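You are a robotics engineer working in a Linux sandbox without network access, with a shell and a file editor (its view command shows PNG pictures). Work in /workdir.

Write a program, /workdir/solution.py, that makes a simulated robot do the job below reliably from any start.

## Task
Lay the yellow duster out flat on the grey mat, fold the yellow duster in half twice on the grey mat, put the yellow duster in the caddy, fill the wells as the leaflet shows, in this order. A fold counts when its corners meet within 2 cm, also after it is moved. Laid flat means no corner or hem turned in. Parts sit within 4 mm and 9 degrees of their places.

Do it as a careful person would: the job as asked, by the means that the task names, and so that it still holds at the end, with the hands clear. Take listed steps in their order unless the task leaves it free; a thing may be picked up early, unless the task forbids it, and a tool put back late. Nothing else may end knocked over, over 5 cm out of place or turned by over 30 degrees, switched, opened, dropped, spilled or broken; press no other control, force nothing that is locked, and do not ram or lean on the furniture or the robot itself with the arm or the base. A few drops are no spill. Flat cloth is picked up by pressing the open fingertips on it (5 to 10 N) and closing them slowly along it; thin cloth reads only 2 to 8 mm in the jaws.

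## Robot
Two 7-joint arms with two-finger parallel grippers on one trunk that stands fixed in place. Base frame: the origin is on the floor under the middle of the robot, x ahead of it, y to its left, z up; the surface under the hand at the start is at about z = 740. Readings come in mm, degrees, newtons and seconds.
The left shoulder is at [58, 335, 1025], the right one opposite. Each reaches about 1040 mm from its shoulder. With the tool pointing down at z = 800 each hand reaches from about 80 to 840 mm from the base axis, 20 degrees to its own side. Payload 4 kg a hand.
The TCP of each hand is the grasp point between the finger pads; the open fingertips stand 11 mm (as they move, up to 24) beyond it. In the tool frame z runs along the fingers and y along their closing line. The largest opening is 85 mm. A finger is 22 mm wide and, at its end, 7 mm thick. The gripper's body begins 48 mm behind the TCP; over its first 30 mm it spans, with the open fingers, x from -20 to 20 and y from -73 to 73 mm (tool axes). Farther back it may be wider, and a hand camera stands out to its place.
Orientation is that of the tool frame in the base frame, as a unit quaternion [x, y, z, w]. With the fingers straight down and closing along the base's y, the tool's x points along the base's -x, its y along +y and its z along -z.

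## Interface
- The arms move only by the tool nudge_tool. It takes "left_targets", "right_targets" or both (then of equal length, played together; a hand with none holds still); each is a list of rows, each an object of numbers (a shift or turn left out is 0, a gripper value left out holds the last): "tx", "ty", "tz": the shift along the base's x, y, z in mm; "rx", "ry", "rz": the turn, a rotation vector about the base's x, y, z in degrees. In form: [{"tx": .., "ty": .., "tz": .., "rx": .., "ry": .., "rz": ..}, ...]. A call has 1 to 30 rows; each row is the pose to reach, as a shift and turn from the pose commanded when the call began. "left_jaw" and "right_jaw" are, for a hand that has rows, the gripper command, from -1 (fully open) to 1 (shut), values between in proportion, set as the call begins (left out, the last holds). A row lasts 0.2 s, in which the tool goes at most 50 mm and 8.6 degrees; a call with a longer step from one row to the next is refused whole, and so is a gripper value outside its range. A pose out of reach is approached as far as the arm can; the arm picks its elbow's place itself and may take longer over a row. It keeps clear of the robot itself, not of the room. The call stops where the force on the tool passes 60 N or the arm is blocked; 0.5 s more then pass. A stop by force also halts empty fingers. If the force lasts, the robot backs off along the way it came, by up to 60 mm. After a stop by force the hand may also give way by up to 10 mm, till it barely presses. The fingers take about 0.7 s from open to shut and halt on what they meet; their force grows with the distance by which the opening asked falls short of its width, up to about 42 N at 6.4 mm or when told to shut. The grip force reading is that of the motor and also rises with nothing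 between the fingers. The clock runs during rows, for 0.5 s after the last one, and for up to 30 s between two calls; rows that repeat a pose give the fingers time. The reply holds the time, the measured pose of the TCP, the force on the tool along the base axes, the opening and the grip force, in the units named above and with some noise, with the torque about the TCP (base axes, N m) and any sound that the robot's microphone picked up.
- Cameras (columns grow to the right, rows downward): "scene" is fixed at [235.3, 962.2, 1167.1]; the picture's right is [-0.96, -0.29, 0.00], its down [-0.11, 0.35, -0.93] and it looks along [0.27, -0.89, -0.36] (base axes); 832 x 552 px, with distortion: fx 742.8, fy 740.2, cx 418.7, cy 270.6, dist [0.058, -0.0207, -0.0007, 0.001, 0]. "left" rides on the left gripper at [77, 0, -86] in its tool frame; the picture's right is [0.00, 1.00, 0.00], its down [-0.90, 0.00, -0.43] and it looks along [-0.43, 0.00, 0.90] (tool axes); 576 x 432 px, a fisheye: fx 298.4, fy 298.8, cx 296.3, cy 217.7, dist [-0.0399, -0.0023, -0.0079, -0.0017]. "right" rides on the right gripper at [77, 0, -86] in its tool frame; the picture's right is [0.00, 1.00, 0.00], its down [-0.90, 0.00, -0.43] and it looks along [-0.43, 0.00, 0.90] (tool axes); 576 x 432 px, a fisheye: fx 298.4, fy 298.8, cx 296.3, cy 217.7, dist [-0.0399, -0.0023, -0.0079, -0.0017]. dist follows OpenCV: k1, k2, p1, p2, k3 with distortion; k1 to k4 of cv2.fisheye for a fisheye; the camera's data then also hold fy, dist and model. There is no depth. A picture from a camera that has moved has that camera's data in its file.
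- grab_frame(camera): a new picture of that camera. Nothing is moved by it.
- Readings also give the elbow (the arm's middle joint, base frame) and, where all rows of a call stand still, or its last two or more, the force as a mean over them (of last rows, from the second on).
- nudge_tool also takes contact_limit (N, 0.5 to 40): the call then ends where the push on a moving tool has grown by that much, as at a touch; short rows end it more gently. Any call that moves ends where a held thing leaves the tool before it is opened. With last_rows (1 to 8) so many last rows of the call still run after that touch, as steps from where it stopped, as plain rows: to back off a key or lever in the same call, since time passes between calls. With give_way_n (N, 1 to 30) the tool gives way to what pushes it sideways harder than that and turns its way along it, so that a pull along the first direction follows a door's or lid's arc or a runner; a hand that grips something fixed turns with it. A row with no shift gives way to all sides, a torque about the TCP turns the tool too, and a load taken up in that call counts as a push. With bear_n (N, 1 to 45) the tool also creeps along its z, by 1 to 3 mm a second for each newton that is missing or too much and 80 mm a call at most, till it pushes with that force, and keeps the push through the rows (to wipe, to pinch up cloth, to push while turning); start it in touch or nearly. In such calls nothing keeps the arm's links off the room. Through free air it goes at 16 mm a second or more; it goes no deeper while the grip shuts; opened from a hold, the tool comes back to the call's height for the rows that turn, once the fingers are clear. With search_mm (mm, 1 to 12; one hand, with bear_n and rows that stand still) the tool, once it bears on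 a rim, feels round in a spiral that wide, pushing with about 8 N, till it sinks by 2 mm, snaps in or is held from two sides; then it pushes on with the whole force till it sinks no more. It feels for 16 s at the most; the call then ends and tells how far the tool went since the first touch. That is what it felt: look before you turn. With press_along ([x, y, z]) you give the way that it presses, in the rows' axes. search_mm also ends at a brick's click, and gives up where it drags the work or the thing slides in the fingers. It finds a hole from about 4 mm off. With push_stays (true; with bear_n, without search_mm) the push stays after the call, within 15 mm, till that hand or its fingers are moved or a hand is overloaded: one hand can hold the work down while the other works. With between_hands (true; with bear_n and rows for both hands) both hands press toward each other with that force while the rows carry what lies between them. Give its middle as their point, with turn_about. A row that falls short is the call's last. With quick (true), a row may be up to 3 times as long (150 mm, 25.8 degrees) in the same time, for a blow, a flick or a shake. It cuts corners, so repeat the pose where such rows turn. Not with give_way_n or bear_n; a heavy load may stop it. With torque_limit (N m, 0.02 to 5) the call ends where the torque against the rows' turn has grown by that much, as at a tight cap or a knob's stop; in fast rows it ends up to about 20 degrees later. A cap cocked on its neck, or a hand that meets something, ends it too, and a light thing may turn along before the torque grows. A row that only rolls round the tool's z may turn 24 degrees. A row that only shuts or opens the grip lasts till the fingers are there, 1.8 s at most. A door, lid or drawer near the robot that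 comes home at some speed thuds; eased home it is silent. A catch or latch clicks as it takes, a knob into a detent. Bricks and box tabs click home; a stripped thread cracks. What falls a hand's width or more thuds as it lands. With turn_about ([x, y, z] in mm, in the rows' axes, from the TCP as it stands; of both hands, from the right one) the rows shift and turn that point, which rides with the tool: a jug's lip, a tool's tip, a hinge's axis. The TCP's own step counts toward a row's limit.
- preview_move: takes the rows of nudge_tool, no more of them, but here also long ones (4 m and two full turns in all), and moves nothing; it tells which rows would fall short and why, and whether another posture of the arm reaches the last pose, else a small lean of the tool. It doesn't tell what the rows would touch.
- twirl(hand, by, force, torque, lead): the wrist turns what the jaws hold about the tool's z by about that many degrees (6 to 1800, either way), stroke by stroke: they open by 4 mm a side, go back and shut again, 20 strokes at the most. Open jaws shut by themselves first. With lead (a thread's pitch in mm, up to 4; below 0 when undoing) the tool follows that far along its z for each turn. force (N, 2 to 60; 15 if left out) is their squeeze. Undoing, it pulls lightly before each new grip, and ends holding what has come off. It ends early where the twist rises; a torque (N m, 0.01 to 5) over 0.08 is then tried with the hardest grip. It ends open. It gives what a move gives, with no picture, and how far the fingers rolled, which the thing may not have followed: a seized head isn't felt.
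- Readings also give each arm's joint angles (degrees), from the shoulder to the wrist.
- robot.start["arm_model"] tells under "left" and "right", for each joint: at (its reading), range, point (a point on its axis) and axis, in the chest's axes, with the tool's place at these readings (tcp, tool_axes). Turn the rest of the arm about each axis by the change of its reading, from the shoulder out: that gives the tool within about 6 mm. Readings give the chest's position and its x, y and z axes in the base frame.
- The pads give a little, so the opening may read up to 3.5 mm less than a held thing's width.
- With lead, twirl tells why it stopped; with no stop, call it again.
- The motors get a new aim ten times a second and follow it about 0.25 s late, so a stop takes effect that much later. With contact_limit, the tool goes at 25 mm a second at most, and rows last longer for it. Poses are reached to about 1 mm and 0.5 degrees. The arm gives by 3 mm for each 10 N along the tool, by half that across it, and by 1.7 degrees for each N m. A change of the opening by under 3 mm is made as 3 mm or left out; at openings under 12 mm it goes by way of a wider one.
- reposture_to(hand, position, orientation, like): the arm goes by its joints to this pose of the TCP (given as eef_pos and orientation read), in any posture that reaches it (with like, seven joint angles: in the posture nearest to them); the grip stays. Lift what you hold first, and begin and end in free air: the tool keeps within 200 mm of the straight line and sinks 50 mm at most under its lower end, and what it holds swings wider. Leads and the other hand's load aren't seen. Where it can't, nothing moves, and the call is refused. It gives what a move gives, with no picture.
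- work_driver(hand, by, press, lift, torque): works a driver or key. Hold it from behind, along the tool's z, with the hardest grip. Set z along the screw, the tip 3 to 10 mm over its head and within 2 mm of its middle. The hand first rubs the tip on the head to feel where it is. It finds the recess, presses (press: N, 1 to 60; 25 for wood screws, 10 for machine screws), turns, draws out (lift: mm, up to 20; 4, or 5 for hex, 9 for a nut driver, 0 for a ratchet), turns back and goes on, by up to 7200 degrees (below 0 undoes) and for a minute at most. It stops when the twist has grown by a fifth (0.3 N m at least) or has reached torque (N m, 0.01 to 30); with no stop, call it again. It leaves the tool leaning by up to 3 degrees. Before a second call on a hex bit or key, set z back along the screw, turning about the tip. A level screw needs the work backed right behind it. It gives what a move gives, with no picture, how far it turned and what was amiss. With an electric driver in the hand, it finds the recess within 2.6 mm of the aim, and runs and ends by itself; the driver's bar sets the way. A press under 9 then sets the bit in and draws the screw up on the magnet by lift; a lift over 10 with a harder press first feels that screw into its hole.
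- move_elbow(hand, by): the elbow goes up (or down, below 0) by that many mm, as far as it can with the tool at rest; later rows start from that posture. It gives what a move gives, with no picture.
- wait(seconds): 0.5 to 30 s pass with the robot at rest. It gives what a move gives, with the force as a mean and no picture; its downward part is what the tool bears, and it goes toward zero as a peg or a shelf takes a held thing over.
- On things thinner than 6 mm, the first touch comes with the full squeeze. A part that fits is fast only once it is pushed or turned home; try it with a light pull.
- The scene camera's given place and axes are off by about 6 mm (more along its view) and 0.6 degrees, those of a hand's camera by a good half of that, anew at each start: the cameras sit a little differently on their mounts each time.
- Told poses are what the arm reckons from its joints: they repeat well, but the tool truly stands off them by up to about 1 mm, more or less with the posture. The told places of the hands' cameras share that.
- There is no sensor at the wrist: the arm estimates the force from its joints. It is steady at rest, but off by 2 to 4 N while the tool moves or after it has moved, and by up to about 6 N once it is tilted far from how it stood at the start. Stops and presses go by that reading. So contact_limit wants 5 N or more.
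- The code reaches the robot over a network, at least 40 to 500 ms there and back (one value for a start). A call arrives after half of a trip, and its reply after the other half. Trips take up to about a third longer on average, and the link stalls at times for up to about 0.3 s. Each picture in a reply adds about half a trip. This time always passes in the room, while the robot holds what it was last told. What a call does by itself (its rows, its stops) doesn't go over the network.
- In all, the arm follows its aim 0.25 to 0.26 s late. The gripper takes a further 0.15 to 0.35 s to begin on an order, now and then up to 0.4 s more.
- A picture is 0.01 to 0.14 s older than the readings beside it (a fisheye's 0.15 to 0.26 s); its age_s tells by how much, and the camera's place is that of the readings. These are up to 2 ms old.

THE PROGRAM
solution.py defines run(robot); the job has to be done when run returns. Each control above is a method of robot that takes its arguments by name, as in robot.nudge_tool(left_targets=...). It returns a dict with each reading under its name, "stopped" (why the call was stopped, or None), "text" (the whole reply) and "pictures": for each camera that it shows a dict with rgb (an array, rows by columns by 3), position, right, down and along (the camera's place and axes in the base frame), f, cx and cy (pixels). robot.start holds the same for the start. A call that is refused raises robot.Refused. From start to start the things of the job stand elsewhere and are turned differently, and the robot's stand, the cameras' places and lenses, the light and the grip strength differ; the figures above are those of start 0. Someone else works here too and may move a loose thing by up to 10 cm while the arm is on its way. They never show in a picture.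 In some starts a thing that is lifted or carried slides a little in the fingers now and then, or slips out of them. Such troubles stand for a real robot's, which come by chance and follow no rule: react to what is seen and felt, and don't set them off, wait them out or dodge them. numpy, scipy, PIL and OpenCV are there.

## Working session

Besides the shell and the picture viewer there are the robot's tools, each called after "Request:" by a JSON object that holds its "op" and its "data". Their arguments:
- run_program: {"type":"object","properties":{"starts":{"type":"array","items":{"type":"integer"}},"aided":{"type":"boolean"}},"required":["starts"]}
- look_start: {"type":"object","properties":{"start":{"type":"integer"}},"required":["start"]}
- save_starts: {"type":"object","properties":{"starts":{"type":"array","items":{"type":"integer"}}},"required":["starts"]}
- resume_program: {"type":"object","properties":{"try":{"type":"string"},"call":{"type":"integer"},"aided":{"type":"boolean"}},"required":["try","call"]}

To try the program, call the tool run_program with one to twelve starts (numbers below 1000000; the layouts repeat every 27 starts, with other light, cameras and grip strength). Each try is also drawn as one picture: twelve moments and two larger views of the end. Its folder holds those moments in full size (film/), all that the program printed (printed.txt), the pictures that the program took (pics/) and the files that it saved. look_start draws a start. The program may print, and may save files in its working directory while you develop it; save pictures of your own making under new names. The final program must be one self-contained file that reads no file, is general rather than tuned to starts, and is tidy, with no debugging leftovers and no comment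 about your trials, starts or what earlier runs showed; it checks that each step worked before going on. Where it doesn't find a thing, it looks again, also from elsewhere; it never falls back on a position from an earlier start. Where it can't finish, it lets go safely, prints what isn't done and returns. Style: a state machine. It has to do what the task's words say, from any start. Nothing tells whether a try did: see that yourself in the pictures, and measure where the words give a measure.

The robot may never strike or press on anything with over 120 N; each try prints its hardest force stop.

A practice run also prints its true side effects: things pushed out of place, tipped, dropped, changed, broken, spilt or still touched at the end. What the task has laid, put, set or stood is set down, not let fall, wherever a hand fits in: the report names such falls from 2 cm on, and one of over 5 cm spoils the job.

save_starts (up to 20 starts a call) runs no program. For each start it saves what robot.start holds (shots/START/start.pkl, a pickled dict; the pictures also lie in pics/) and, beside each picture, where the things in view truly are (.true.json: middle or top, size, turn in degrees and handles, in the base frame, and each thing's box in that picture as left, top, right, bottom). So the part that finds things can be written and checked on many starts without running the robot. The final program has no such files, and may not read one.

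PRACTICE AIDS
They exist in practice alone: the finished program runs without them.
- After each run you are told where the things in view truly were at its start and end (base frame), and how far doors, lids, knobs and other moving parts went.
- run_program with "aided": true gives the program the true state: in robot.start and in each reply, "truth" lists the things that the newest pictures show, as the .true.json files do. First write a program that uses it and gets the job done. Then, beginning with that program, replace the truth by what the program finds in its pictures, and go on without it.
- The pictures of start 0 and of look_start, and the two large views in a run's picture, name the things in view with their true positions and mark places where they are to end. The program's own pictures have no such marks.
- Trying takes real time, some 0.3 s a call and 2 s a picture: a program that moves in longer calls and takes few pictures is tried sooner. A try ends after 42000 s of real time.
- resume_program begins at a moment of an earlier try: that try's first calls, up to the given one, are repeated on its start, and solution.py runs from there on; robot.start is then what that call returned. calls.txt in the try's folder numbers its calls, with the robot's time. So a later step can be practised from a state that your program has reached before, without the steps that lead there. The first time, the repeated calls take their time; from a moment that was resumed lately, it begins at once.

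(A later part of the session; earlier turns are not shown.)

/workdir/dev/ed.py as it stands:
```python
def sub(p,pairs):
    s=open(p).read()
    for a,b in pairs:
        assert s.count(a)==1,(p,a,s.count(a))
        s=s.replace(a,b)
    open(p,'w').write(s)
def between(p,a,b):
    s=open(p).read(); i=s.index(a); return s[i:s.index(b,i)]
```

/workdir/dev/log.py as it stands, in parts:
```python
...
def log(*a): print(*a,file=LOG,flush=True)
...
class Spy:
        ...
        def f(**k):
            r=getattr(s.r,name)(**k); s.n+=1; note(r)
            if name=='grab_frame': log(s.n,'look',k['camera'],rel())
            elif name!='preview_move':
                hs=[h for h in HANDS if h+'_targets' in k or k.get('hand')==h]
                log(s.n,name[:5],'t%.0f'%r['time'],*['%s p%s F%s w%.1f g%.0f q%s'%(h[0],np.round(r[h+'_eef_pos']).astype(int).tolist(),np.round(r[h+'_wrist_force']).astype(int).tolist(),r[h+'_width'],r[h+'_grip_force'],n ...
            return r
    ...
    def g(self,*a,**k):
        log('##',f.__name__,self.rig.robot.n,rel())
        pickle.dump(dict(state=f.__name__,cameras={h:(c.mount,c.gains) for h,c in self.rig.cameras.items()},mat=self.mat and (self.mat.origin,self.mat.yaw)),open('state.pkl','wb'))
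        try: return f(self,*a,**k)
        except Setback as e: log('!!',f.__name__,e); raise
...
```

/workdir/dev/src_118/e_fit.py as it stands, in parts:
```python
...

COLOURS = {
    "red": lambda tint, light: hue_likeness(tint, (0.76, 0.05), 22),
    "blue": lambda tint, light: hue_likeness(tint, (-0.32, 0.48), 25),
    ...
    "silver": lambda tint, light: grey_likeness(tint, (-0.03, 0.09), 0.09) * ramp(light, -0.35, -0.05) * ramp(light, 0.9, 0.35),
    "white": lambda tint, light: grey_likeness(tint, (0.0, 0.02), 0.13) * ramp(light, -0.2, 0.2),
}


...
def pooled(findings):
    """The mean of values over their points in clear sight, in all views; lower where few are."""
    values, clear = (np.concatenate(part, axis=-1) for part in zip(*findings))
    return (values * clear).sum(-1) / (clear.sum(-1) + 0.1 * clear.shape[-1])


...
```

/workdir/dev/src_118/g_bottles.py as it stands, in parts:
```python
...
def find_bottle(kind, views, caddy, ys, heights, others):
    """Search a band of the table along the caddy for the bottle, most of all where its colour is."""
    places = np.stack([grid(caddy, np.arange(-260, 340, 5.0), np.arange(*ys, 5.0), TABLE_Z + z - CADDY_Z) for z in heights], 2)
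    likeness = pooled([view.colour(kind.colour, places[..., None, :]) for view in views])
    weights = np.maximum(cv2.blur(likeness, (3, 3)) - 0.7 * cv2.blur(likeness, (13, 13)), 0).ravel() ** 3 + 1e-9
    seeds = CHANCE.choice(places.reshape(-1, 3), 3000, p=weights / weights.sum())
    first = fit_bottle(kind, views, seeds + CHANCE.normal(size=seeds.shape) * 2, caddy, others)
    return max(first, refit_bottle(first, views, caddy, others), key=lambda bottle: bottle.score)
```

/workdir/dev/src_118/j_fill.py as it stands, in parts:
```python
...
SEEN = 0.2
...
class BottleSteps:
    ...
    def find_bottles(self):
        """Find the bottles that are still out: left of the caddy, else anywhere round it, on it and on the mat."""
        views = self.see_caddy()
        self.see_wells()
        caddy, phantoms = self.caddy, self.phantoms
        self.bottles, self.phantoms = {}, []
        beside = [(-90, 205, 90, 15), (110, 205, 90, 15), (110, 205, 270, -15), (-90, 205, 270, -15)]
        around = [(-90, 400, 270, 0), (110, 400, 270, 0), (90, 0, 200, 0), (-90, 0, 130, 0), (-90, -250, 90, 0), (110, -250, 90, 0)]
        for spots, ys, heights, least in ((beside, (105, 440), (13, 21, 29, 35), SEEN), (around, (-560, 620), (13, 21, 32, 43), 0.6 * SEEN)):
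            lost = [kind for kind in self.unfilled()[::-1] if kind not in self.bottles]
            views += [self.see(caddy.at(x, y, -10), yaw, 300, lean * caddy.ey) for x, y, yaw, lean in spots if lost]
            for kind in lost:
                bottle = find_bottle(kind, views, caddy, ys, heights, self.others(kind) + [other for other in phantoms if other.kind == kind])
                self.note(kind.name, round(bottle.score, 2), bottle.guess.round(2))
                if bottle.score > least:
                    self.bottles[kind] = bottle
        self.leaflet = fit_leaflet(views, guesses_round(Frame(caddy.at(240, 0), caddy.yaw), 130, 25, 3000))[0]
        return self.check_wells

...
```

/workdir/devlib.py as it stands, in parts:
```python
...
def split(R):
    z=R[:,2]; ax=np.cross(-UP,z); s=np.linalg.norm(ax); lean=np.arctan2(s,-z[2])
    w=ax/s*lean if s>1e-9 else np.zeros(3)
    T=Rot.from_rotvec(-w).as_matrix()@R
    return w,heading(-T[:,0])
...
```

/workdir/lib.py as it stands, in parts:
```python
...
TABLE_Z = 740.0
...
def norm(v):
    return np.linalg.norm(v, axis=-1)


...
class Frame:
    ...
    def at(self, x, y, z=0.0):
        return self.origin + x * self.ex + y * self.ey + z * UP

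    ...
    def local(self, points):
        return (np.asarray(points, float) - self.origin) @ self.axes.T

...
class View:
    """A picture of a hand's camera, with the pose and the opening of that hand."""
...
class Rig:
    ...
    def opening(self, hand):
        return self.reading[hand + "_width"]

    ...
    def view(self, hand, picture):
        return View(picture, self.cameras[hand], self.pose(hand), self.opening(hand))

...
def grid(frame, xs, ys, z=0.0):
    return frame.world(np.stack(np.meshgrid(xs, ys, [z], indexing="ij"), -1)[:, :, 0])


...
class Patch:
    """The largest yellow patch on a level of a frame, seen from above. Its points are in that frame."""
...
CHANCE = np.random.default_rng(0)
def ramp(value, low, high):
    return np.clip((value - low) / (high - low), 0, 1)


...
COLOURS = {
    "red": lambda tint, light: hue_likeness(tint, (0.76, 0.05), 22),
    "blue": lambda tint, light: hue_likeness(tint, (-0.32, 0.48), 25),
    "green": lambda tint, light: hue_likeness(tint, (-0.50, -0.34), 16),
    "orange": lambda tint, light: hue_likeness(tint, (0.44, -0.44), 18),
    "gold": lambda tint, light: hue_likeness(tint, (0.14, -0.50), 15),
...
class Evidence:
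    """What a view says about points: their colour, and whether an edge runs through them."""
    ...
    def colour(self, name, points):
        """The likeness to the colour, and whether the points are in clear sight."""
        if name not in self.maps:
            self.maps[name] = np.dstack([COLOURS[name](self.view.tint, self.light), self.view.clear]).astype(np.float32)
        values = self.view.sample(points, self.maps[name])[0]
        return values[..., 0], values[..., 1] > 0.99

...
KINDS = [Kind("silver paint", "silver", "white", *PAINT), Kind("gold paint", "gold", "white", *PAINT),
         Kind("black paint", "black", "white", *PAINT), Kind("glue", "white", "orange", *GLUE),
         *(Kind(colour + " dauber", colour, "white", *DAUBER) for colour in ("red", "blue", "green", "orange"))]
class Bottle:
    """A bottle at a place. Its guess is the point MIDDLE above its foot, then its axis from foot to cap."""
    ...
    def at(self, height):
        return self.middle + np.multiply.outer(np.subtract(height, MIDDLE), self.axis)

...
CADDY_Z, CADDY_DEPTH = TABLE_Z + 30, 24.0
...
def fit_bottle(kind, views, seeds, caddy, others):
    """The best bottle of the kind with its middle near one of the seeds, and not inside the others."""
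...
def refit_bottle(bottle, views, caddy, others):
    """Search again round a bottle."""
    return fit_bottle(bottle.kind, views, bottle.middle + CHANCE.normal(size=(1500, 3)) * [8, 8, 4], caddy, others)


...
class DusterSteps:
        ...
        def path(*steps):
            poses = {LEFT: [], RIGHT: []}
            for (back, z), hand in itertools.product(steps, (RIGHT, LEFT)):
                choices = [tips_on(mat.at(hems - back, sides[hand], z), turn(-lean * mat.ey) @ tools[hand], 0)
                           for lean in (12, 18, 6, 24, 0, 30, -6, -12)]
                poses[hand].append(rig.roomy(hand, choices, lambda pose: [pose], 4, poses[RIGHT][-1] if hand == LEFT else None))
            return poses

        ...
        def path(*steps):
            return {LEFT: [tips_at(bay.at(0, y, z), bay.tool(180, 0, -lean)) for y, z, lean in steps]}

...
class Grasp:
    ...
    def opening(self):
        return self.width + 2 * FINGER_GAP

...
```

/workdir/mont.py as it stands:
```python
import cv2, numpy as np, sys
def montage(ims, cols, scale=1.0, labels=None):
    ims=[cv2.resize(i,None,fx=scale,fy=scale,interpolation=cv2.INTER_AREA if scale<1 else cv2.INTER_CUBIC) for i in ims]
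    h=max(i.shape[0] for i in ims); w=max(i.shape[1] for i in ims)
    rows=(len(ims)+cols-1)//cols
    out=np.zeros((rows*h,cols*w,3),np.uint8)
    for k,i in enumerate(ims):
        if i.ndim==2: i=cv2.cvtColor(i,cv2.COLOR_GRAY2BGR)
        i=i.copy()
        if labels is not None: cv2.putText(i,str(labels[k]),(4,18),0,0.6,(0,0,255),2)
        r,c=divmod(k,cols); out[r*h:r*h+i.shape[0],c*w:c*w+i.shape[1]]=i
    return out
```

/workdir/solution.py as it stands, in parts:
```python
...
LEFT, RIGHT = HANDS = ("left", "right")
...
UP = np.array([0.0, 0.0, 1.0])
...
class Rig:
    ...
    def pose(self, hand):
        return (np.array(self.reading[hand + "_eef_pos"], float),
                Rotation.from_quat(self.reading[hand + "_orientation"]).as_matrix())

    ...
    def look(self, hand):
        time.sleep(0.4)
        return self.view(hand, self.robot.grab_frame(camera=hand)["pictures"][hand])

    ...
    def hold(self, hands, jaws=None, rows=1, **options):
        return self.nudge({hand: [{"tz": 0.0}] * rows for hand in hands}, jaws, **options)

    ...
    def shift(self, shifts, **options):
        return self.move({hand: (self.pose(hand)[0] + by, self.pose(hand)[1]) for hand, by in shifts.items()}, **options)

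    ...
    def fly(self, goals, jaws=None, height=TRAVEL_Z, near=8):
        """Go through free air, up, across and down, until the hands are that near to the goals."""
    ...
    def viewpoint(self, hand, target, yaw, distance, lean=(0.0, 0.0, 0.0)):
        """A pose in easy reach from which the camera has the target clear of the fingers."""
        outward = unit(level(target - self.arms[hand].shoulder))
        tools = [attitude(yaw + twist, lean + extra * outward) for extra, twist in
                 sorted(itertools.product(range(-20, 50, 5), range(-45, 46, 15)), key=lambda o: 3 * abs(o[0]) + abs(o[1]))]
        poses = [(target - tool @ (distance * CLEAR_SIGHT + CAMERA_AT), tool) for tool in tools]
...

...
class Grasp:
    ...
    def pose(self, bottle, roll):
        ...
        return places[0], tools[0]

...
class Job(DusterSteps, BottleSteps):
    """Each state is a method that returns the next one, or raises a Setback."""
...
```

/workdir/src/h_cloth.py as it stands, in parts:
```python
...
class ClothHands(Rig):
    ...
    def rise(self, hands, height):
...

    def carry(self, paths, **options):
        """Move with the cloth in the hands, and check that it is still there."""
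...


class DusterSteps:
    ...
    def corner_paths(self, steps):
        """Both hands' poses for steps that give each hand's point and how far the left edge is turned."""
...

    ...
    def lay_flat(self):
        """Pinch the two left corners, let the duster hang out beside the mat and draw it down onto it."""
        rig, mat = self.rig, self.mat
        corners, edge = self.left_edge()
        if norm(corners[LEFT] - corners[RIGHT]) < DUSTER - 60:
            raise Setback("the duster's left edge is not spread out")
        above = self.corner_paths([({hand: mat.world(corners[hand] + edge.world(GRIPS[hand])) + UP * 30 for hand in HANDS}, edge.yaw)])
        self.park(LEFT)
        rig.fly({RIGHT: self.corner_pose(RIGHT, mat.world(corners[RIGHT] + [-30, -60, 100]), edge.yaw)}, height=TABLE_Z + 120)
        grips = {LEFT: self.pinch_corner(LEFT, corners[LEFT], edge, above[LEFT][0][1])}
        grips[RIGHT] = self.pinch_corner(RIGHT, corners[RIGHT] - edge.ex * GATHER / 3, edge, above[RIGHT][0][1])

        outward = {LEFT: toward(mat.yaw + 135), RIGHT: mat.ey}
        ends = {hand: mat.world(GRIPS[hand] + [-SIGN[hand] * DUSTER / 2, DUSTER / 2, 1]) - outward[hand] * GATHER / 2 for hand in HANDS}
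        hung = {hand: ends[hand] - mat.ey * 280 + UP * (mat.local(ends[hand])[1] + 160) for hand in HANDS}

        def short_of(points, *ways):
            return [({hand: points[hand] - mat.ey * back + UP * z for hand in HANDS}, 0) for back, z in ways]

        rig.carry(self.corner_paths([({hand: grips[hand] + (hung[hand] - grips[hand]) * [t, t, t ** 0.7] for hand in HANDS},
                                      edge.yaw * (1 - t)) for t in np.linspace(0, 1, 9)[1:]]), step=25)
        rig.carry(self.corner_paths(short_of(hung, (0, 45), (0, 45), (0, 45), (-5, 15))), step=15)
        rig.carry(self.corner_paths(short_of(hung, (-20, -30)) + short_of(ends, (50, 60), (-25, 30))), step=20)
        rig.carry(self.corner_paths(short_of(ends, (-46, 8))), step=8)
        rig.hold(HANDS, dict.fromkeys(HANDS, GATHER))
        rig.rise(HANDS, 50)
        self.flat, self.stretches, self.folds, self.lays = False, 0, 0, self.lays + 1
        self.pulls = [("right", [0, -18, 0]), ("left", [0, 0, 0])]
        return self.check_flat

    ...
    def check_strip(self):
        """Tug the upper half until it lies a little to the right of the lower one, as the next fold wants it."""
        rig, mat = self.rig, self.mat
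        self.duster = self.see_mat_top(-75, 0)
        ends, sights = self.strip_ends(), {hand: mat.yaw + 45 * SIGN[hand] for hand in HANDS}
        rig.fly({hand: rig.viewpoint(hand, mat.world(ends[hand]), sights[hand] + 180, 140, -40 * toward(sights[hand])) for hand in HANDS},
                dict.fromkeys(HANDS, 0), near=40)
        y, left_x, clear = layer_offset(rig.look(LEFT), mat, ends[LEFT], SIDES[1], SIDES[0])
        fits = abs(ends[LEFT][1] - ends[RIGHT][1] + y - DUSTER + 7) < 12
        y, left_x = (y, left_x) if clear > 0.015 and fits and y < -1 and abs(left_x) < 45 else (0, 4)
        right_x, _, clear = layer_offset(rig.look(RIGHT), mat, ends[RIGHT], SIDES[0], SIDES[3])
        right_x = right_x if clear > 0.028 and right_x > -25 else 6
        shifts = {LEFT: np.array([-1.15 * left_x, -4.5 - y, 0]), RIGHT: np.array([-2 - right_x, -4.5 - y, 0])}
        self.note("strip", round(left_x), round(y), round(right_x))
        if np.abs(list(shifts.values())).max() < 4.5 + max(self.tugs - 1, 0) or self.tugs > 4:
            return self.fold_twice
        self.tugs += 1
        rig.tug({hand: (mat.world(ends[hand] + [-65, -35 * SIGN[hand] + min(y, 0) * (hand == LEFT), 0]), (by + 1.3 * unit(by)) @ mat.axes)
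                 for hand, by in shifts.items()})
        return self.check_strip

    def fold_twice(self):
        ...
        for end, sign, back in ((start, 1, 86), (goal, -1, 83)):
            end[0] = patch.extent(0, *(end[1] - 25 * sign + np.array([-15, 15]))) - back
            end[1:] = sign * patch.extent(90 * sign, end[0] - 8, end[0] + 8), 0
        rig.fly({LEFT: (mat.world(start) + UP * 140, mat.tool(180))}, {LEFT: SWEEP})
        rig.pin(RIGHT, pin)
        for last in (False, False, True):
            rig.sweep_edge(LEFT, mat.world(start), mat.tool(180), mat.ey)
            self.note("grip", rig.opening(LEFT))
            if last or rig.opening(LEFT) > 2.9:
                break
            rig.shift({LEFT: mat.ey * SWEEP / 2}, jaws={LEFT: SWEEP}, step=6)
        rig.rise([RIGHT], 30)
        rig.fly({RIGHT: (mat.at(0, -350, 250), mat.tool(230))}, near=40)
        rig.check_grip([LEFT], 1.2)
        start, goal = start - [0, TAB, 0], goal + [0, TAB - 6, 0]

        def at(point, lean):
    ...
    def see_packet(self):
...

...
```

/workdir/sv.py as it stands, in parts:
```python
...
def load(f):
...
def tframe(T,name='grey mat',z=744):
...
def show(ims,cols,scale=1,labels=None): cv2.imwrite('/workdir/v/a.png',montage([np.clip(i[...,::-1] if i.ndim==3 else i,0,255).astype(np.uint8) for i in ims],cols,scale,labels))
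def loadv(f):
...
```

```bash
cd /workdir; cat dev/_bt.py | head -30; cat > dev/_fb.py <<'E'
from sv import *
import re,os
NAMES=dict(zip(KINDS,['silver paint bottle','gold paint bottle','black paint bottle','white glue bottle','red paint dauber','blue paint dauber','green paint dauber','orange paint dauber']))
def segments():
    for d in sorted(glob.glob('runs/1[0-9][0-9]_start*')):
        if not os.path.exists(d+'/log.txt'): continue
        for seg in [s for s in open(d+'/log.txt').read().split('\n## ') if s.startswith('find_bottles')]:
            ns=[int(x) for x in re.findall(r'(\d+) look left',seg)]
            if len(ns)>=12 and all(os.path.exists(f'{d}/view{n:03d}l.pkl') for n in ns): yield d,ns,seg
E
python - <<E
exec(open('dev/_fb.py').read())
for d,ns,seg in segments():
    T=loadv(f'{d}/view{ns[-1]:03d}l.pkl').truth
    last=seg.split('look left')[-1]
    for m in re.finditer(r'#> (.*?) (0\.\d+) \[(.*?)\]',last):
        k=[k for k in KINDS if k.name==m.group(1)][0]; t=T[NAMES[k]]; g=np.array(m.group(3).split(),float)
        print(d[5:],ns[0],len(ns),m.group(1),m.group(2),'err %.0f'%norm(g[:2]-t['centre'][:2]),tframe(T,'caddy',770).local(np.array(t['centre'])).round(),t['tilt'])
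E
```

```text
from dev._b import *
import time,sys
KEY=dict(zip(KINDS,N.values()))
def draw(v,kind,g,col=(255,0,255)):
    im=v.im
    a=g[3:]; s=unit(np.cross(a,[.3,.5,.81])); t=np.cross(a,s); ph=np.linspace(0,2*np.pi,24)[:,None]
    for h,r in ((0,kind.radius),(kind.shoulder,kind.radius),(kind.rim,CAP_RADIUS)):
        P=g[:3]+a*(h-MIDDLE)+r*(np.cos(ph)*s+np.sin(ph)*t); cv2.polylines(im,[np.int32(v.project(P)*16)],True,col,1,cv2.LINE_AA,4)
def err(kind,g,T):
    t=T[KEY[kind]]; c=g[:3]+g[3:]*(kind.height/2-MIDDLE); return c-t['centre'],np.degrees(np.arccos(g[5]))-t['tilt']Traceback (most recent call last):
  File "<stdin>", line 6, in <module>
IndexError: list index out of range
```

```bash
cd /workdir; python - <<E
exec(open('dev/_fb.py').read())
for d,ns,seg in segments():
    T=loadv(f'{d}/view{ns[-1]:03d}l.pkl').truth
    last=seg.split('look left')[-1]
    for m in re.finditer(r'#> (.*?) (0\.\d+) \[(.*?)\]',last):
        k=[k for k in KINDS if k.name==m.group(1)]
        if not k: continue
        k=k[0]; t=T[NAMES[k]]; g=np.array(m.group(3).split(),float)
        print(d[5:],ns[0],len(ns),m.group(1),m.group(2),'err %.0f'%norm(g[:2]-t['centre'][:2]),tframe(T,'caddy',770).local(np.array(t['centre'])).round(),t['tilt'])
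E
grep -h -B8 "^#> seen" runs/1[012]*/log.txt | grep "^#> silver paint [0-9]* [0-9-]* \|^#> seen" | grep -A1 "^#> silver" | grep seen | awk '{print $3}' | sort -n | uniq -c | tr '\n' ' '
```

```text
107_start411 366 12 red dauber 0.26 err 2 [  83. -114.  -19.] 90
107_start411 393 12 red dauber 0.25 err 2 [  83. -114.  -19.] 90
107_start411 420 12 red dauber 0.25 err 1 [  83. -114.  -19.] 90
107_start411 447 12 red dauber 0.26 err 2 [  83. -114.  -19.] 90
107_start411 474 12 red dauber 0.25 err 2 [  83. -114.  -19.] 90
117_start411 2 12 red dauber 0.25 err 2 [  83. -114.  -19.] 90
121_start708 212 12 silver paint 0.15 err 411 [  -3. -243.  -11.] 90
121_start708 243 12 silver paint 0.12 err 431 [  -3. -243.  -11.] 90
121_start708 270 12 silver paint 0.14 err 416 [  -3. -243.  -11.] 90
121_start708 301 12 silver paint 0.13 err 571 [  -3. -243.  -11.] 90
121_start708 328 12 silver paint 0.15 err 412 [  -3. -243.  -11.] 90
121_start708 359 12 silver paint 0.13 err 414 [  -3. -243.  -11.] 90
121_start708 394 12 silver paint 0.15 err 411 [  -3. -243.  -11.] 90
121_start708 425 12 silver paint 0.12 err 419 [  -3. -243.  -11.] 90
121_start710 189 12 glue 0.17 err 1 [ 17. 178.  22.] 0
      1 0.12       1 0.13       3 0.14       1 0.16       3 0.26       1 0.27       1 0.28       4 0.29       3 0.3       2 0.31       2 0.32       1 0.33       3 0.34       3 0.35       1 0.36       2 0.37       2 0.38       2 0.39       1 0.4       1 0.42       1 0.44 
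```

```bash
cd /workdir; grep -h -B8 "^#> seen" runs/10[37]*/log.txt runs/121*/log.txt | grep "^#> [a-z ]* [0-9]* [0-9-]* [TF]\|^#> seen" | awk '/seen/{print k,$3; next}{k=$2}' | sort | uniq -c | awk '{n[$2]++; if(n[$2]<=6) printf "%s:%s(%s) ",$2,$3,$1}'; echo; cat > dev/_fb2.py <<'E'
exec(open('dev/_fb.py').read())
import lib,time
def tb(k,T):
    t=T[NAMES[k]]
    return np.array(t['centre'],float)
def cases():
    for d,ns,seg in segments():
        V=[loadv(f'{d}/view{n:03d}l.pkl') for n in ns[:1]+ns[2:]]; T=V[-1].truth
        others={}
        for m in re.finditer(r'#> (.*?) (0\.\d+) \[(.*?)\]',seg):
            k=[k for k in KINDS if k.name==m.group(1)]
            if k: others[k[0]]=Bottle(k[0],np.array(m.group(3).split(),float),float(m.group(2))); last=k[0]
        yield d,ns[0],[Evidence(v) for v in V],T,last,[b for k,b in others.items() if k!=last]
def test(find,pick=None):
    for d,n,E,T,k,others in cases():
        if 'start411' in d and n!=366: continue
        t=time.time(); b=find(k,E,tframe(T,'caddy',770),others)
        print(d[5:],n,k.name,'%.2f err %.0f  %.1fs'%(b.score,norm((b.at(k.height/2)-tb(k,T))[:2]),time.time()-t))
E
python - <<E
exec(open('dev/_fb2.py').read())
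def pooled(findings):
    values, clear = (np.concatenate(part, axis=-1) for part in zip(*findings))
    return (values * clear).sum(-1) / (clear.sum(-1) + 0.1 * clear.shape[-1]*min(1,5/len(findings)))
lib.pooled=pooled
lib.COLOURS['spot']=lambda tint,light: ramp(np.abs(light-cv2.medianBlur(np.uint8(np.clip(light*60+128,0,255)),101)/60+128/60),0.1,0.3)
def find(kind,views,caddy,others,ys=(-560,620),heights=(13,21,32,43)):
    places = np.stack([grid(caddy, np.arange(-260, 340, 5.0), np.arange(*ys, 5.0), TABLE_Z + z - CADDY_Z) for z in heights], 2)
    likeness,spot = (pooled([view.colour(name, places[..., None, :]) for view in views]) for name in (kind.colour,'spot'))
    a=np.maximum(cv2.blur(likeness, (3, 3)) - 0.7 * cv2.blur(likeness, (13, 13)), 0).ravel() ** 3 + 1e-9
    b=cv2.blur(likeness*spot,(3,3)).ravel()**3
    weights=a/a.sum()+b/b.sum()
    seeds = CHANCE.choice(places.reshape(-1, 3), 6000, p=weights / weights.sum())
    print('   near',(norm(seeds[:,:2]-[505,-74])<25).sum(),end=' ')
    first = fit_bottle(kind, views, seeds + CHANCE.normal(size=seeds.shape) * 2, caddy, others)
    return max(first, refit_bottle(first, views, caddy, others), key=lambda bottle: bottle.score)
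test(find)
E
```

```text
black:0.29(2) black:0.3(2) black:0.31(1) black:0.33(1) black:0.35(4) black:0.36(1) blue:0.28(1) blue:0.33(5) blue:0.34(1) blue:0.35(2) blue:0.36(2) blue:0.37(1) glue:0.26(1) glue:0.32(1) glue:0.34(2) glue:0.35(1) glue:0.36(3) glue:0.37(5) gold:0.2(1) gold:0.22(1) gold:0.23(1) gold:0.25(1) gold:0.27(2) gold:0.28(3) green:0.27(1) green:0.31(2) green:0.34(1) green:0.35(4) green:0.36(1) green:0.37(1) orange:0.23(1) orange:0.24(3) orange:0.25(2) orange:0.26(2) orange:0.28(1) orange:0.29(1) red:0.37(2) red:0.38(1) red:0.39(3) red:0.4(3) red:0.41(1) red:0.42(2) silver:0.12(1) silver:0.13(1) silver:0.14(3) silver:0.16(1) silver:0.26(3) silver:0.27(1) 
   near 0 103_start406 272 red dauber 0.27 err 1  2.9s
   near 0 103_start406 297 red dauber 0.28 err 2  2.8s
   near 0 103_start406 322 red dauber 0.27 err 1  2.8s
   near 0 103_start406 347 red dauber 0.28 err 2  2.8s
   near 0 103_start406 372 red dauber 0.28 err 1  2.8s
   near 0 103_start406 397 red dauber 0.28 err 1  2.7s
   near 0 103_start406 422 red dauber 0.29 err 1  2.8s
   near 0 103_start406 447 red dauber 0.29 err 1  2.8s
   near 0 103_start406 472 red dauber 0.29 err 1  2.8s
   near 0 103_start406 497 red dauber 0.30 err 1  2.7s
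   near 0 103_start406 522 red dauber 0.30 err 1  2.7s
   near 0 103_start406 547 red dauber 0.30 err 1  2.7s
   near 0 103_start406 572 red dauber 0.29 err 1  2.8s
   near 0 103_start406 597 red dauber 0.29 err 2  2.7s
   near 4 103_start408 368 red dauber 0.35 err 2  2.8s
   near 0 103_start408 458 green dauber 0.33 err 1  2.9s
   near 0 107_start411 366 red dauber 0.33 err 2  2.7s
   near 57 121_start708 212 silver paint 0.25 err 1  2.6s
   near 63 121_start708 243 silver paint 0.17 err 414  2.6s
   near 53 121_start708 270 silver paint 0.23 err 2  2.6s
   near 60 121_start708 301 silver paint 0.17 err 424  2.6s
   near 66 121_start708 328 silver paint 0.18 err 455  2.6s
   near 36 121_start708 359 silver paint 0.17 err 417  2.6s
   near 47 121_start708 394 silver paint 0.17 err 415  2.7s
   near 54 121_start708 425 silver paint 0.17 err 413  2.6s
   near 1 121_start710 189 glue 0.20 err 1  2.7s
```

```bash
cd /workdir; sed -i "s/if 'start411' in d and n!=366: continue/if ('start411' in d and n!=366) or ('start406' in d and n!=272): continue/" dev/_fb2.py; python - <<E
exec(open('dev/_fb2.py').read())
def pooled(findings):
    values, clear = (np.concatenate(part, axis=-1) for part in zip(*findings))
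    return (values * clear).sum(-1) / (clear.sum(-1) + 0.1 * clear.shape[-1]*min(1,5/len(findings)))
lib.pooled=pooled
lib.COLOURS['spot']=lambda tint,light: ramp(np.abs(light-cv2.medianBlur(np.uint8(np.clip(light*60+128,0,255)),101)/60+128/60),0.1,0.3)
def find1(kind,views,caddy,others,ys=(-560,620),heights=(13,21,32,43)):
    places = np.stack([grid(caddy, np.arange(-260, 340, 5.0), np.arange(*ys, 5.0), TABLE_Z + z - CADDY_Z) for z in heights], 2)
    likeness,spot = (pooled([view.colour(name, places[..., None, :]) for view in views]) for name in (kind.colour,'spot'))
    a=np.maximum(cv2.blur(likeness, (3, 3)) - 0.7 * cv2.blur(likeness, (13, 13)), 0).ravel() ** 3 + 1e-9
    b=cv2.blur(likeness*spot,(3,3)).ravel()**3+1e-9
    weights=a/a.sum()+SP*b/b.sum()
    seeds = CHANCE.choice(places.reshape(-1, 3), 3000, p=weights / weights.sum())
    if (n:=(norm(seeds[:,:2]-[505,-74])<25).sum()): print('   near',n,end=' ')
    first = fit_bottle(kind, views, seeds + CHANCE.normal(size=seeds.shape) * 2, caddy, others)
    return max(first, refit_bottle(first, views, caddy, others), key=lambda bottle: bottle.score)
def find(kind,views,caddy,others):
    return max((find1(kind,views,caddy,others,(y-20,y+220)) for y in range(-560,600,200)),key=lambda b:b.score)
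for SP in (0,1): test(find)
E
```

```text
   near 41    near 8 103_start406 272 red dauber 0.27 err 1  10.2s
   near 8    near 15 103_start408 368 red dauber 0.35 err 2  10.0s
   near 16 103_start408 458 green dauber 0.33 err 1  10.1s
107_start411 366 red dauber 0.33 err 2  10.0s
   near 28 121_start708 212 silver paint 0.24 err 3  10.1s
   near 20 121_start708 243 silver paint 0.24 err 2  10.0s
   near 17 121_start708 270 silver paint 0.24 err 1  9.9s
   near 17 121_start708 301 silver paint 0.17 err 417  9.9s
   near 24 121_start708 328 silver paint 0.23 err 2  9.9s
   near 17 121_start708 359 silver paint 0.22 err 3  10.1s
   near 24 121_start708 394 silver paint 0.17 err 413  10.2s
   near 27 121_start708 425 silver paint 0.17 err 413  10.1s
   near 61    near 1 121_start710 189 glue 0.20 err 1  10.2s
   near 45    near 11 103_start406 272 red dauber 0.28 err 1  10.3s
   near 16    near 33 103_start408 368 red dauber 0.35 err 2  10.1s
   near 15 103_start408 458 green dauber 0.33 err 1  10.1s
   near 1 107_start411 366 red dauber 0.33 err 2  9.8s
   near 109 121_start708 212 silver paint 0.24 err 3  10.1s
   near 114 121_start708 243 silver paint 0.25 err 1  10.2s
   near 102 121_start708 270 silver paint 0.23 err 3  10.2s
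   near 93 121_start708 301 silver paint 0.22 err 3  10.0s
   near 120 121_start708 328 silver paint 0.23 err 2  9.9s
   near 102 121_start708 359 silver paint 0.22 err 3  10.0s
   near 93 121_start708 394 silver paint 0.23 err 1  10.0s
   near 111 121_start708 425 silver paint 0.22 err 3  10.0s
   near 29 121_start710 189 glue 0.20 err 1  10.4s
```

```bash
cd /workdir; python - <<'E'
exec(open('dev/ed.py').read())
sub('src/e_fit.py',[
('''    return (values * clear).sum(-1) / (clear.sum(-1) + 0.1 * clear.shape[-1])
''','''    return (values * clear).sum(-1) / (clear.sum(-1) + min(0.1, 0.5 / len(findings)) * clear.shape[-1])
'''),
('''COLOURS = {
''','''def standing_out(light):
    """How much the brightness differs from that of the surroundings."""
    return ramp(np.abs(light - (cv2.medianBlur(np.uint8(np.clip(60 * light + 128, 0, 255)), 101) - 128.0) / 60), 0.1, 0.3)


COLOURS = {
'''),
('''ramp(light, -0.2, 0.2),
''','''ramp(light, -0.2, 0.2),
    "spot": lambda tint, light: standing_out(light),
'''),
])
sub('src/g_bottles.py',[
('''most of all where its colour is."""''','''most of all where its colour is and where a spot stands out."""'''),
('''    likeness = pooled([view.colour(kind.colour, places[..., None, :]) for view in views])
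    weights = np.maximum(cv2.blur(likeness, (3, 3)) - 0.7 * cv2.blur(likeness, (13, 13)), 0).ravel() ** 3 + 1e-9
    seeds = CHANCE.choice(places.reshape(-1, 3), 3000, p=weights / weights.sum())
''','''    likeness, spot = (pooled([view.colour(name, places[..., None, :]) for view in views]) for name in (kind.colour, "spot"))
    hints = np.maximum(cv2.blur(likeness, (3, 3)) - 0.7 * cv2.blur(likeness, (13, 13)), 0), cv2.blur(likeness * spot, (3, 3))
    weights = [np.float64(hint).ravel() ** 3 + 1e-9 for hint in hints]
    seeds = np.concatenate([CHANCE.choice(places.reshape(-1, 3), 3000, p=weight / weight.sum()) for weight in weights])
''')])
sub('src/j_fill.py',[
('''        for spots, ys, heights, least in ((beside, (105, 440), (13, 21, 29, 35), SEEN), (around, (-560, 620), (13, 21, 32, 43), 0.6 * SEEN)):
''','''        searches = ((beside, [(105, 440)], (13, 21, 29, 35), SEEN),
                    (around, [(y, y + 240) for y in range(-580, 600, 200)], (13, 21, 32, 43), 0.6 * SEEN))
        for spots, bands, heights, least in searches:
'''),
('''                bottle = find_bottle(kind, views, caddy, ys, heights, self.others(kind) + [other for other in phantoms if other.kind == kind])
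''','''                others = self.others(kind) + [other for other in phantoms if other.kind == kind]
                bottle = max((find_bottle(kind, views, caddy, ys, heights, others) for ys in bands), key=lambda bottle: bottle.score)
''')])
sub('src/h_cloth.py',[
('''        rig.carry(self.corner_paths(short_of(hung, (0, 45), (0, 45), (0, 45), (-5, 15))), step=15)
''',''),
('''clear > 0.015 and fits and y < -1 and abs(left_x) < 45 else''','''clear > 0.015 and fits and y < -2 and -12 < left_x < 20 else'''),
('''clear > 0.028 and right_x > -25 else''','''clear > 0.028 and -14 < right_x < 12 else'''),
])
E
cat > dev/t6.py <<'E'
FROM='121'
MOST_SETBACKS=1
def then(job):
    rig,mat=job.rig,job.mat
    rig.look(LEFT)
    p=rig.pose(LEFT)[0]
    rig.rise([RIGHT],30)
    rig.fly({RIGHT: rig.viewpoint(RIGHT,p-UP*15,mat.yaw+180-90,190,-30*mat.ey+0*mat.ex)},near=40) if 0 else None
    for o in (16,0):
        rig.hold([LEFT],{LEFT:o},rows=2)
    rig.look(LEFT)
    rig.shift({LEFT:UP*12},step=4); rig.look(LEFT)
    for o in (12,0):
        rig.hold([LEFT],{LEFT:o},rows=2)
    rig.look(LEFT)
    rig.shift({LEFT:UP*30-20*mat.ey},step=6); rig.look(LEFT)
    rig.shift({LEFT:UP*40-60*mat.ey},step=6); rig.look(LEFT)
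Job.finish=lambda self: None
E
python build.py dev/log.py dev/resume.py dev/t6.py; cp solution.py /tmp/sol_t6.py; python build.py; python - <<E
exec(open('dev/_fb2.py').read())
test(lambda k,E,c,o: max((find_bottle(k,E,c,(y,y+240),(13,21,32,43),o) for y in range(-580,600,200)),key=lambda b:b.score))
E
cp /tmp/sol_t6.py solution.py
```

```text
103_start406 272 red dauber 0.28 err 1  13.7s
103_start408 368 red dauber 0.35 err 2  13.7s
103_start408 458 green dauber 0.33 err 1  13.6s
107_start411 366 red dauber 0.33 err 2  13.3s
121_start708 212 silver paint 0.24 err 3  13.7s
121_start708 243 silver paint 0.24 err 2  13.5s
121_start708 270 silver paint 0.23 err 3  13.7s
121_start708 301 silver paint 0.22 err 3  13.5s
121_start708 328 silver paint 0.23 err 2  13.6s
121_start708 359 silver paint 0.22 err 3  13.5s
121_start708 394 silver paint 0.23 err 2  13.6s
121_start708 425 silver paint 0.23 err 1  13.6s
121_start710 189 glue 0.20 err 1  13.7s
```

Request:
{"op": "resume_program", "data": {"try": "121_start724", "call": 134, "aided": true}}

```text
start 724: the program ran to its end; ended at 269 s after 14 calls; force stops 0; side effects: sk cloth is still touched; picture: runs/122_start724/film.png
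truly, at the start (base frame, mm): yellow duster middle [771.0, -455.0, 740.0], its own corners [[966.0, -560.0, 741.0], [877.0, -271.0, 742.0], [585.0, -356.0, 741.0], [685.0, -599.0, 763.0]], 100% lying open; grey mat top [595.0, -124.0, 744.0], turned -86.0 degrees; caddy top [528.0, 214.0, 746.0], turned -88.0 degrees; caddy middle [577.0, 216.0, 755.0], turned -88.0 degrees; silver paint bottle middle [631.0, 457.0, 783.0], turned 150.0 degrees; gold paint bottle middle [711.0, 435.0, 783.0], turned -167.0 degrees; black paint bottle middle [493.0, 527.0, 755.0], turned 178.0 degrees; white glue bottle middle [606.0, 376.0, 792.0], turned 28.0 degrees; red paint dauber middle [495.0, 362.0, 776.0], turned 30.0 degrees; blue paint dauber middle [698.0, 525.0, 751.0], turned 178.0 degrees; green paint dauber middle [453.0, 441.0, 776.0], turned 150.0 degrees; orange paint dauber middle [720.0, 377.0, 776.0], turned -115.0 degrees; grey mat middle [595.0, -124.0, 742.0], turned -86.0 degrees; bottle board middle [587.0, 419.0, 743.0], turned -88.0 degrees
truly, at the end (base frame, mm): yellow duster middle [514.0, -145.0, 762.0], its own corners [[588.0, -283.0, 745.0], [549.0, -115.0, 793.0], [565.0, 23.0, 755.0], [589.0, -265.0, 745.0]], 41% lying open; grey mat top [595.0, -124.0, 744.0], turned -86.0 degrees; caddy top [528.0, 214.0, 746.0], turned -88.0 degrees; caddy middle [577.0, 216.0, 755.0], turned -88.0 degrees; silver paint bottle middle [631.0, 457.0, 783.0], turned 150.0 degrees; gold paint bottle middle [711.0, 435.0, 783.0], turned -167.0 degrees; black paint bottle middle [493.0, 527.0, 755.0], turned 178.0 degrees; white glue bottle middle [606.0, 376.0, 792.0], turned 28.0 degrees; red paint dauber middle [495.0, 362.0, 776.0], turned 30.0 degrees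; blue paint dauber middle [698.0, 525.0, 751.0], turned 178.0 degrees; green paint dauber middle [453.0, 441.0, 776.0], turned 150.0 degrees; orange paint dauber middle [720.0, 377.0, 776.0], turned -115.0 degrees; grey mat middle [595.0, -124.0, 742.0], turned -86.0 degrees
```

```bash
cd /workdir; cut -c1-150 runs/122_start724/log.txt; python - <<E
from sv import *
d='runs/122_start724'
fs=sorted(glob.glob(d+'/view*l.pkl'))[1:]
show([loadv(f).raw for f in fs],3,1,[f[-8:] for f in fs])
E
```

```text
/workdir/runs/122_start724
1 look left [[-18, -156, 2], [-21, 109, 25], [-25, 146, 16], [-14, -141, 2]] top 40 open 0.47
2 nudge t252 r p[566, -229, 796] F[0, 1, -1] w0.0 g17 q[2, 45, -14, 90, 14, 46, 47]  
3 nudge t254 l p[491, -23, 771] F[1, 0, 0] w16.1 g0 q[41, 49, 7, 86, -14, 42, -31]  
4 nudge t256 l p[491, -23, 771] F[1, 1, 0] w11.2 g20 q[41, 49, 7, 86, -14, 42, -31]  
5 look left [[-18, -156, 1], [-18, 107, 23], [-25, 148, 10], [-14, -141, 1]] top 40 open 0.47
6 nudge t258 l p[491, -23, 784] F[0, 1, 0] w11.2 g20 q[42, 48, 8, 86, -13, 44, -32]  
7 look left [[-18, -156, 1], [-33, 105, 3], [-23, 149, 1], [-14, -141, 1]] top 34 open 0.47
8 nudge t260 l p[491, -23, 783] F[0, 1, 0] w10.0 g2 q[42, 48, 8, 86, -13, 44, -32]  
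9 nudge t262 l p[491, -23, 783] F[0, 1, 0] w7.6 g15 q[42, 48, 8, 86, -13, 44, -32]  
10 look left [[-18, -156, 1], [-35, 98, 5], [-23, 149, 1], [-14, -141, 1]] top 35 open 0.48
11 nudge t264 l p[492, -44, 814] F[0, 2, -1] w7.6 g15 q[44, 46, 8, 82, -13, 50, -34]  
12 look left [[-18, -156, 1], [-39, 64, 18], [-22, 149, 1], [-14, -141, 1]] top 66 open 0.47
13 nudge t268 l p[496, -103, 854] F[0, 0, 0] w7.6 g15 q[48, 48, 9, 69, -12, 60, -40]  
14 look left [[-16, -159, 1], [-45, 11, 48], [-19, 148, 11], [-14, -141, 1]] top 106 open 0.41
## end 14 [[-16, -159, 1], [-45, 11, 48], [-19, 148, 11], [-14, -141, 1]] top 106 open 0.41
```

View /workdir/v/a.png

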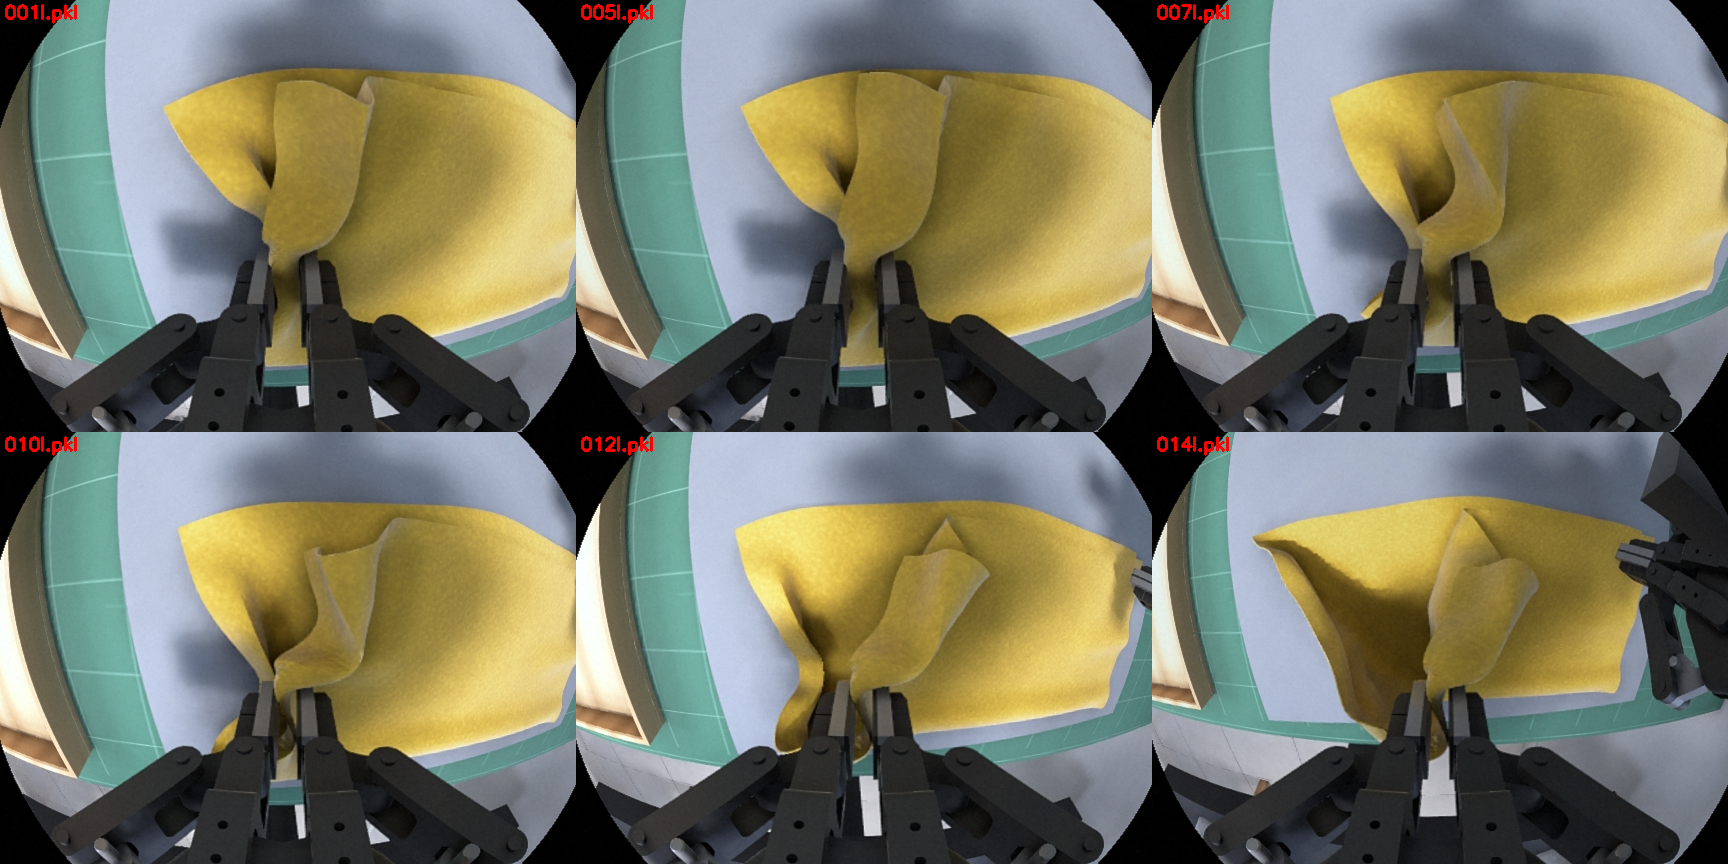

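```bash
cd /workdir; grep -B1 -A1 "^#> pin" runs/11[0-6]*/log.txt | grep -v "^--" | cut -c1-170 | grep -v "#> pin" | sed 's/log.txt-//; s/runs.//' | paste - - | awk '{print}' | cut -c1-200 | head -60
```

```text
115_start401/114 look left [[5, -160, 2], [-7, 135, 1], [-17, 144, 1], [2, -145, 2]] top 25 open 0.47	115_start401/#> grip 3.3
115_start414/134 look left [[0, -154, 2], [-37, 136, 2], [-39, 145, 1], [-4, -150, 1]] top 24 open 0.48	115_start414/#> grip 3.9
115_start418/134 look left [[-10, -148, 3], [-43, 145, 5], [-52, 142, 1], [-11, -144, 2]] top 30 open 0.46	115_start418/#> grip 2.4
115_start418/149 look left [[-10, -148, 3], [-44, 147, 3], [-49, 146, 1], [-10, -144, 2]] top 32 open 0.46	115_start418/#> grip 2.8
115_start418/163 look left [[-9, -147, 3], [-46, 146, 2], [-45, 151, 1], [-10, -144, 2]] top 27 open 0.46	115_start418/#> grip 2.8
115_start423/137 look left [[0, -155, 1], [-14, 135, 1], [-23, 142, 1], [-1, -145, 1]] top 20 open 0.47	115_start423/#> grip 3.6
115_start432/149 look left [[-1, -162, 2], [-6, 136, 1], [-13, 143, 1], [3, -149, 1]] top 21 open 0.48	115_start432/#> grip 3.6
115_start438/137 look left [[0, -156, 1], [-11, 139, 2], [-17, 148, 1], [0, -146, 1]] top 25 open 0.48	115_start438/#> grip 3.2
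115_start443/139 look left [[-17, -162, 1], [-31, 134, 2], [-35, 142, 1], [-22, -151, 1]] top 22 open 0.47	115_start443/#> grip 4.3
115_start446/140 look left [[-21, -157, 1], [-42, 137, 1], [-79, 147, 1], [-20, -137, 2]] top 21 open 0.48	115_start446/#> grip 2.9
115_start446/153 look left [[-21, -157, 1], [-46, 135, 4], [-74, 150, 1], [-20, -137, 2]] top 31 open 0.49	115_start446/#> grip 10.4
115_start449/126 look left [[-2, -163, 1], [-2, 133, 3], [-12, 144, 3], [2, -143, 1]] top 22 open 0.47	115_start449/#> grip 3.2
115_start453/150 look left [[-10, -159, 2], [-22, 132, 6], [-27, 141, 1], [-17, -155, 1]] top 21 open 0.46	115_start453/#> grip 3.2
115_start454/118 look left [[-11, -158, 2], [-29, 134, 1], [-40, 142, 1], [-13, -143, 2]] top 24 open 0.47	115_start454/#> grip 3.2
115_start458/136 look left [[4, -158, 1], [-20, 136, 6], [-16, 143, 1], [2, -149, 1]] top 21 open 0.47	115_start458/#> grip 3.3
116_start486/153 look left [[4, -158, 1], [-18, 138, 2], [-24, 142, 1], [0, -148, 1]] top 21 open 0.48	116_start486/#> grip 3.6
116_start489/119 look left [[5, -162, 4], [-6, 134, 1], [-18, 144, 1], [4, -146, 3]] top 24 open 0.48	116_start489/#> grip 2.7
116_start489/131 look left [[6, -162, 4], [-8, 134, 1], [-23, 143, 1], [4, -146, 3]] top 27 open 0.48	116_start489/#> grip 4.1
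116_start503/131 look left [[2, -161, 2], [-15, 135, 1], [-23, 141, 1], [-1, -150, 1]] top 20 open 0.48	116_start503/#> grip 3.2
116_start508/137 look left [[-19, -159, 2], [-34, 135, 2], [-32, 144, 1], [-22, -151, 1]] top 23 open 0.47	116_start508/#> grip 3.7
116_start513/149 look left [[-2, -155, 1], [-17, 137, 13], [-19, 148, 11], [-1, -145, 1]] top 26 open 0.47	116_start513/#> grip 3.6
116_start516/147 look left [[2, -150, 2], [-12, 146, 2], [-15, 153, 1], [-2, -146, 1]] top 27 open 0.47	116_start516/#> grip 8.5
116_start530/135 look left [[-5, -163, 2], [-25, 135, 2], [-19, 142, 1], [-5, -151, 1]] top 22 open 0.47	116_start530/#> grip 4.4
116_start535/136 look left [[-12, -156, 2], [-33, 137, 2], [-35, 144, 1], [-13, -144, 1]] top 23 open 0.47	116_start535/#> grip 3.5
116_start540/154 look left [[-1, -158, 2], [-6, 139, 1], [-14, 147, 1], [1, -145, 1]] top 27 open 0.48	116_start540/#> grip 3.2
116_start543/130 look left [[-4, -159, 2], [-19, 137, 2], [-22, 146, 1], [-3, -150, 1]] top 23 open 0.47	116_start543/#> grip 3.4
116_start557/128 look left [[-2, -157, 2], [-17, 139, 2], [-22, 146, 1], [1, -148, 2]] top 23 open 0.48	116_start557/#> grip 3.6
116_start562/126 look left [[-8, -161, 1], [-35, 135, 2], [-31, 141, 1], [-10, -149, 1]] top 25 open 0.48	116_start562/#> grip 3.2
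```

```bash
cd /workdir; python - <<'E'
exec(open('dev/ed.py').read())
sub('src/h_cloth.py',[('if last or rig.opening(LEFT) > 2.9:','if last or 2.9 < rig.opening(LEFT) < 7.5:')])
E
cat > dev/t6.py <<'E'
FROM='121'
MOST_SETBACKS=0
def then(job):
    rig,mat=job.rig,job.mat
    n=int(os.getcwd().split('start')[-1]); d=f'/workdir/runs/{FROM}_start{n}'
    import re
    seg=[s for s in open(d+'/log.txt').read().split('\n## ') if s.startswith('check_strip')]
    seg=[s for s in seg if '#> strip' in s][-1]
    views=[]
    for k in [int(x) for x in re.findall(r'(\d+) look left',seg)][:-1]:
        e=pickle.load(open(f'{d}/view{k:03d}l.pkl','rb')); p=dict(e['picture']); p['rgb']=cv2.imdecode(p['rgb'],1); views.append(View(p,rig.cameras[LEFT],e['pose'],e['opening']))
    job.duster=Patch(views,mat,(-300,300),(-300,300)); job.folds=1; job.flat=True
    fly,pin,sweep=rig.fly,rig.pin,rig.sweep_edge
    def first_fly(*a,**k): rig.fly=fly
    def first_sweep(*a,**k): rig.sweep_edge=later
    def later(*a,**k):
        rig.look(LEFT); sweep(*a,**k); rig.look(LEFT)
    rig.fly=first_fly; rig.pin=lambda *a: None; rig.sweep_edge=first_sweep
    return job.fold_twice
Job.finish=lambda self: None
Job.stow=lambda self: (self.see_packet(), None)[1]
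E
python build.py dev/log.py dev/resume.py dev/t6.py
```

```text
(no output)
```

Request:
{"op": "resume_program", "data": {"try": "121_start724", "call": 134, "aided": true}}

```text
start 724: the program ran to its end; ended at 341 s after 54 calls; force stops 0; side effects: none; picture: runs/123_start724/film.png
truly, at the start (base frame, mm): yellow duster middle [771.0, -455.0, 740.0], its own corners [[966.0, -560.0, 741.0], [877.0, -271.0, 742.0], [585.0, -356.0, 741.0], [685.0, -599.0, 763.0]], 100% lying open; grey mat top [595.0, -124.0, 744.0], turned -86.0 degrees; caddy top [528.0, 214.0, 746.0], turned -88.0 degrees; caddy middle [577.0, 216.0, 755.0], turned -88.0 degrees; silver paint bottle middle [631.0, 457.0, 783.0], turned 150.0 degrees; gold paint bottle middle [711.0, 435.0, 783.0], turned -167.0 degrees; black paint bottle middle [493.0, 527.0, 755.0], turned 178.0 degrees; white glue bottle middle [606.0, 376.0, 792.0], turned 28.0 degrees; red paint dauber middle [495.0, 362.0, 776.0], turned 30.0 degrees; blue paint dauber middle [698.0, 525.0, 751.0], turned 178.0 degrees; green paint dauber middle [453.0, 441.0, 776.0], turned 150.0 degrees; orange paint dauber middle [720.0, 377.0, 776.0], turned -115.0 degrees; grey mat middle [595.0, -124.0, 742.0], turned -86.0 degrees; bottle board middle [587.0, 419.0, 743.0], turned -88.0 degrees
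truly, at the end (base frame, mm): yellow duster middle [517.0, -214.0, 748.0], its own corners [[589.0, -282.0, 745.0], [591.0, -290.0, 745.0], [591.0, -286.0, 752.0], [590.0, -266.0, 745.0]], 28% lying open; grey mat top [595.0, -124.0, 744.0], turned -86.0 degrees; caddy top [528.0, 214.0, 746.0], turned -88.0 degrees; caddy middle [577.0, 216.0, 755.0], turned -88.0 degrees; silver paint bottle middle [631.0, 457.0, 783.0], turned 150.0 degrees; gold paint bottle middle [711.0, 435.0, 783.0], turned -167.0 degrees; black paint bottle middle [493.0, 527.0, 755.0], turned 178.0 degrees; white glue bottle middle [606.0, 376.0, 792.0], turned 28.0 degrees; red paint dauber middle [495.0, 362.0, 776.0], turned 30.0 degrees; blue paint dauber middle [698.0, 525.0, 751.0], turned 178.0 degrees; green paint dauber middle [453.0, 441.0, 776.0], turned 150.0 degrees; orange paint dauber middle [720.0, 377.0, 776.0], turned -115.0 degrees; grey mat middle [595.0, -124.0, 742.0], turned -86.0 degrees
```

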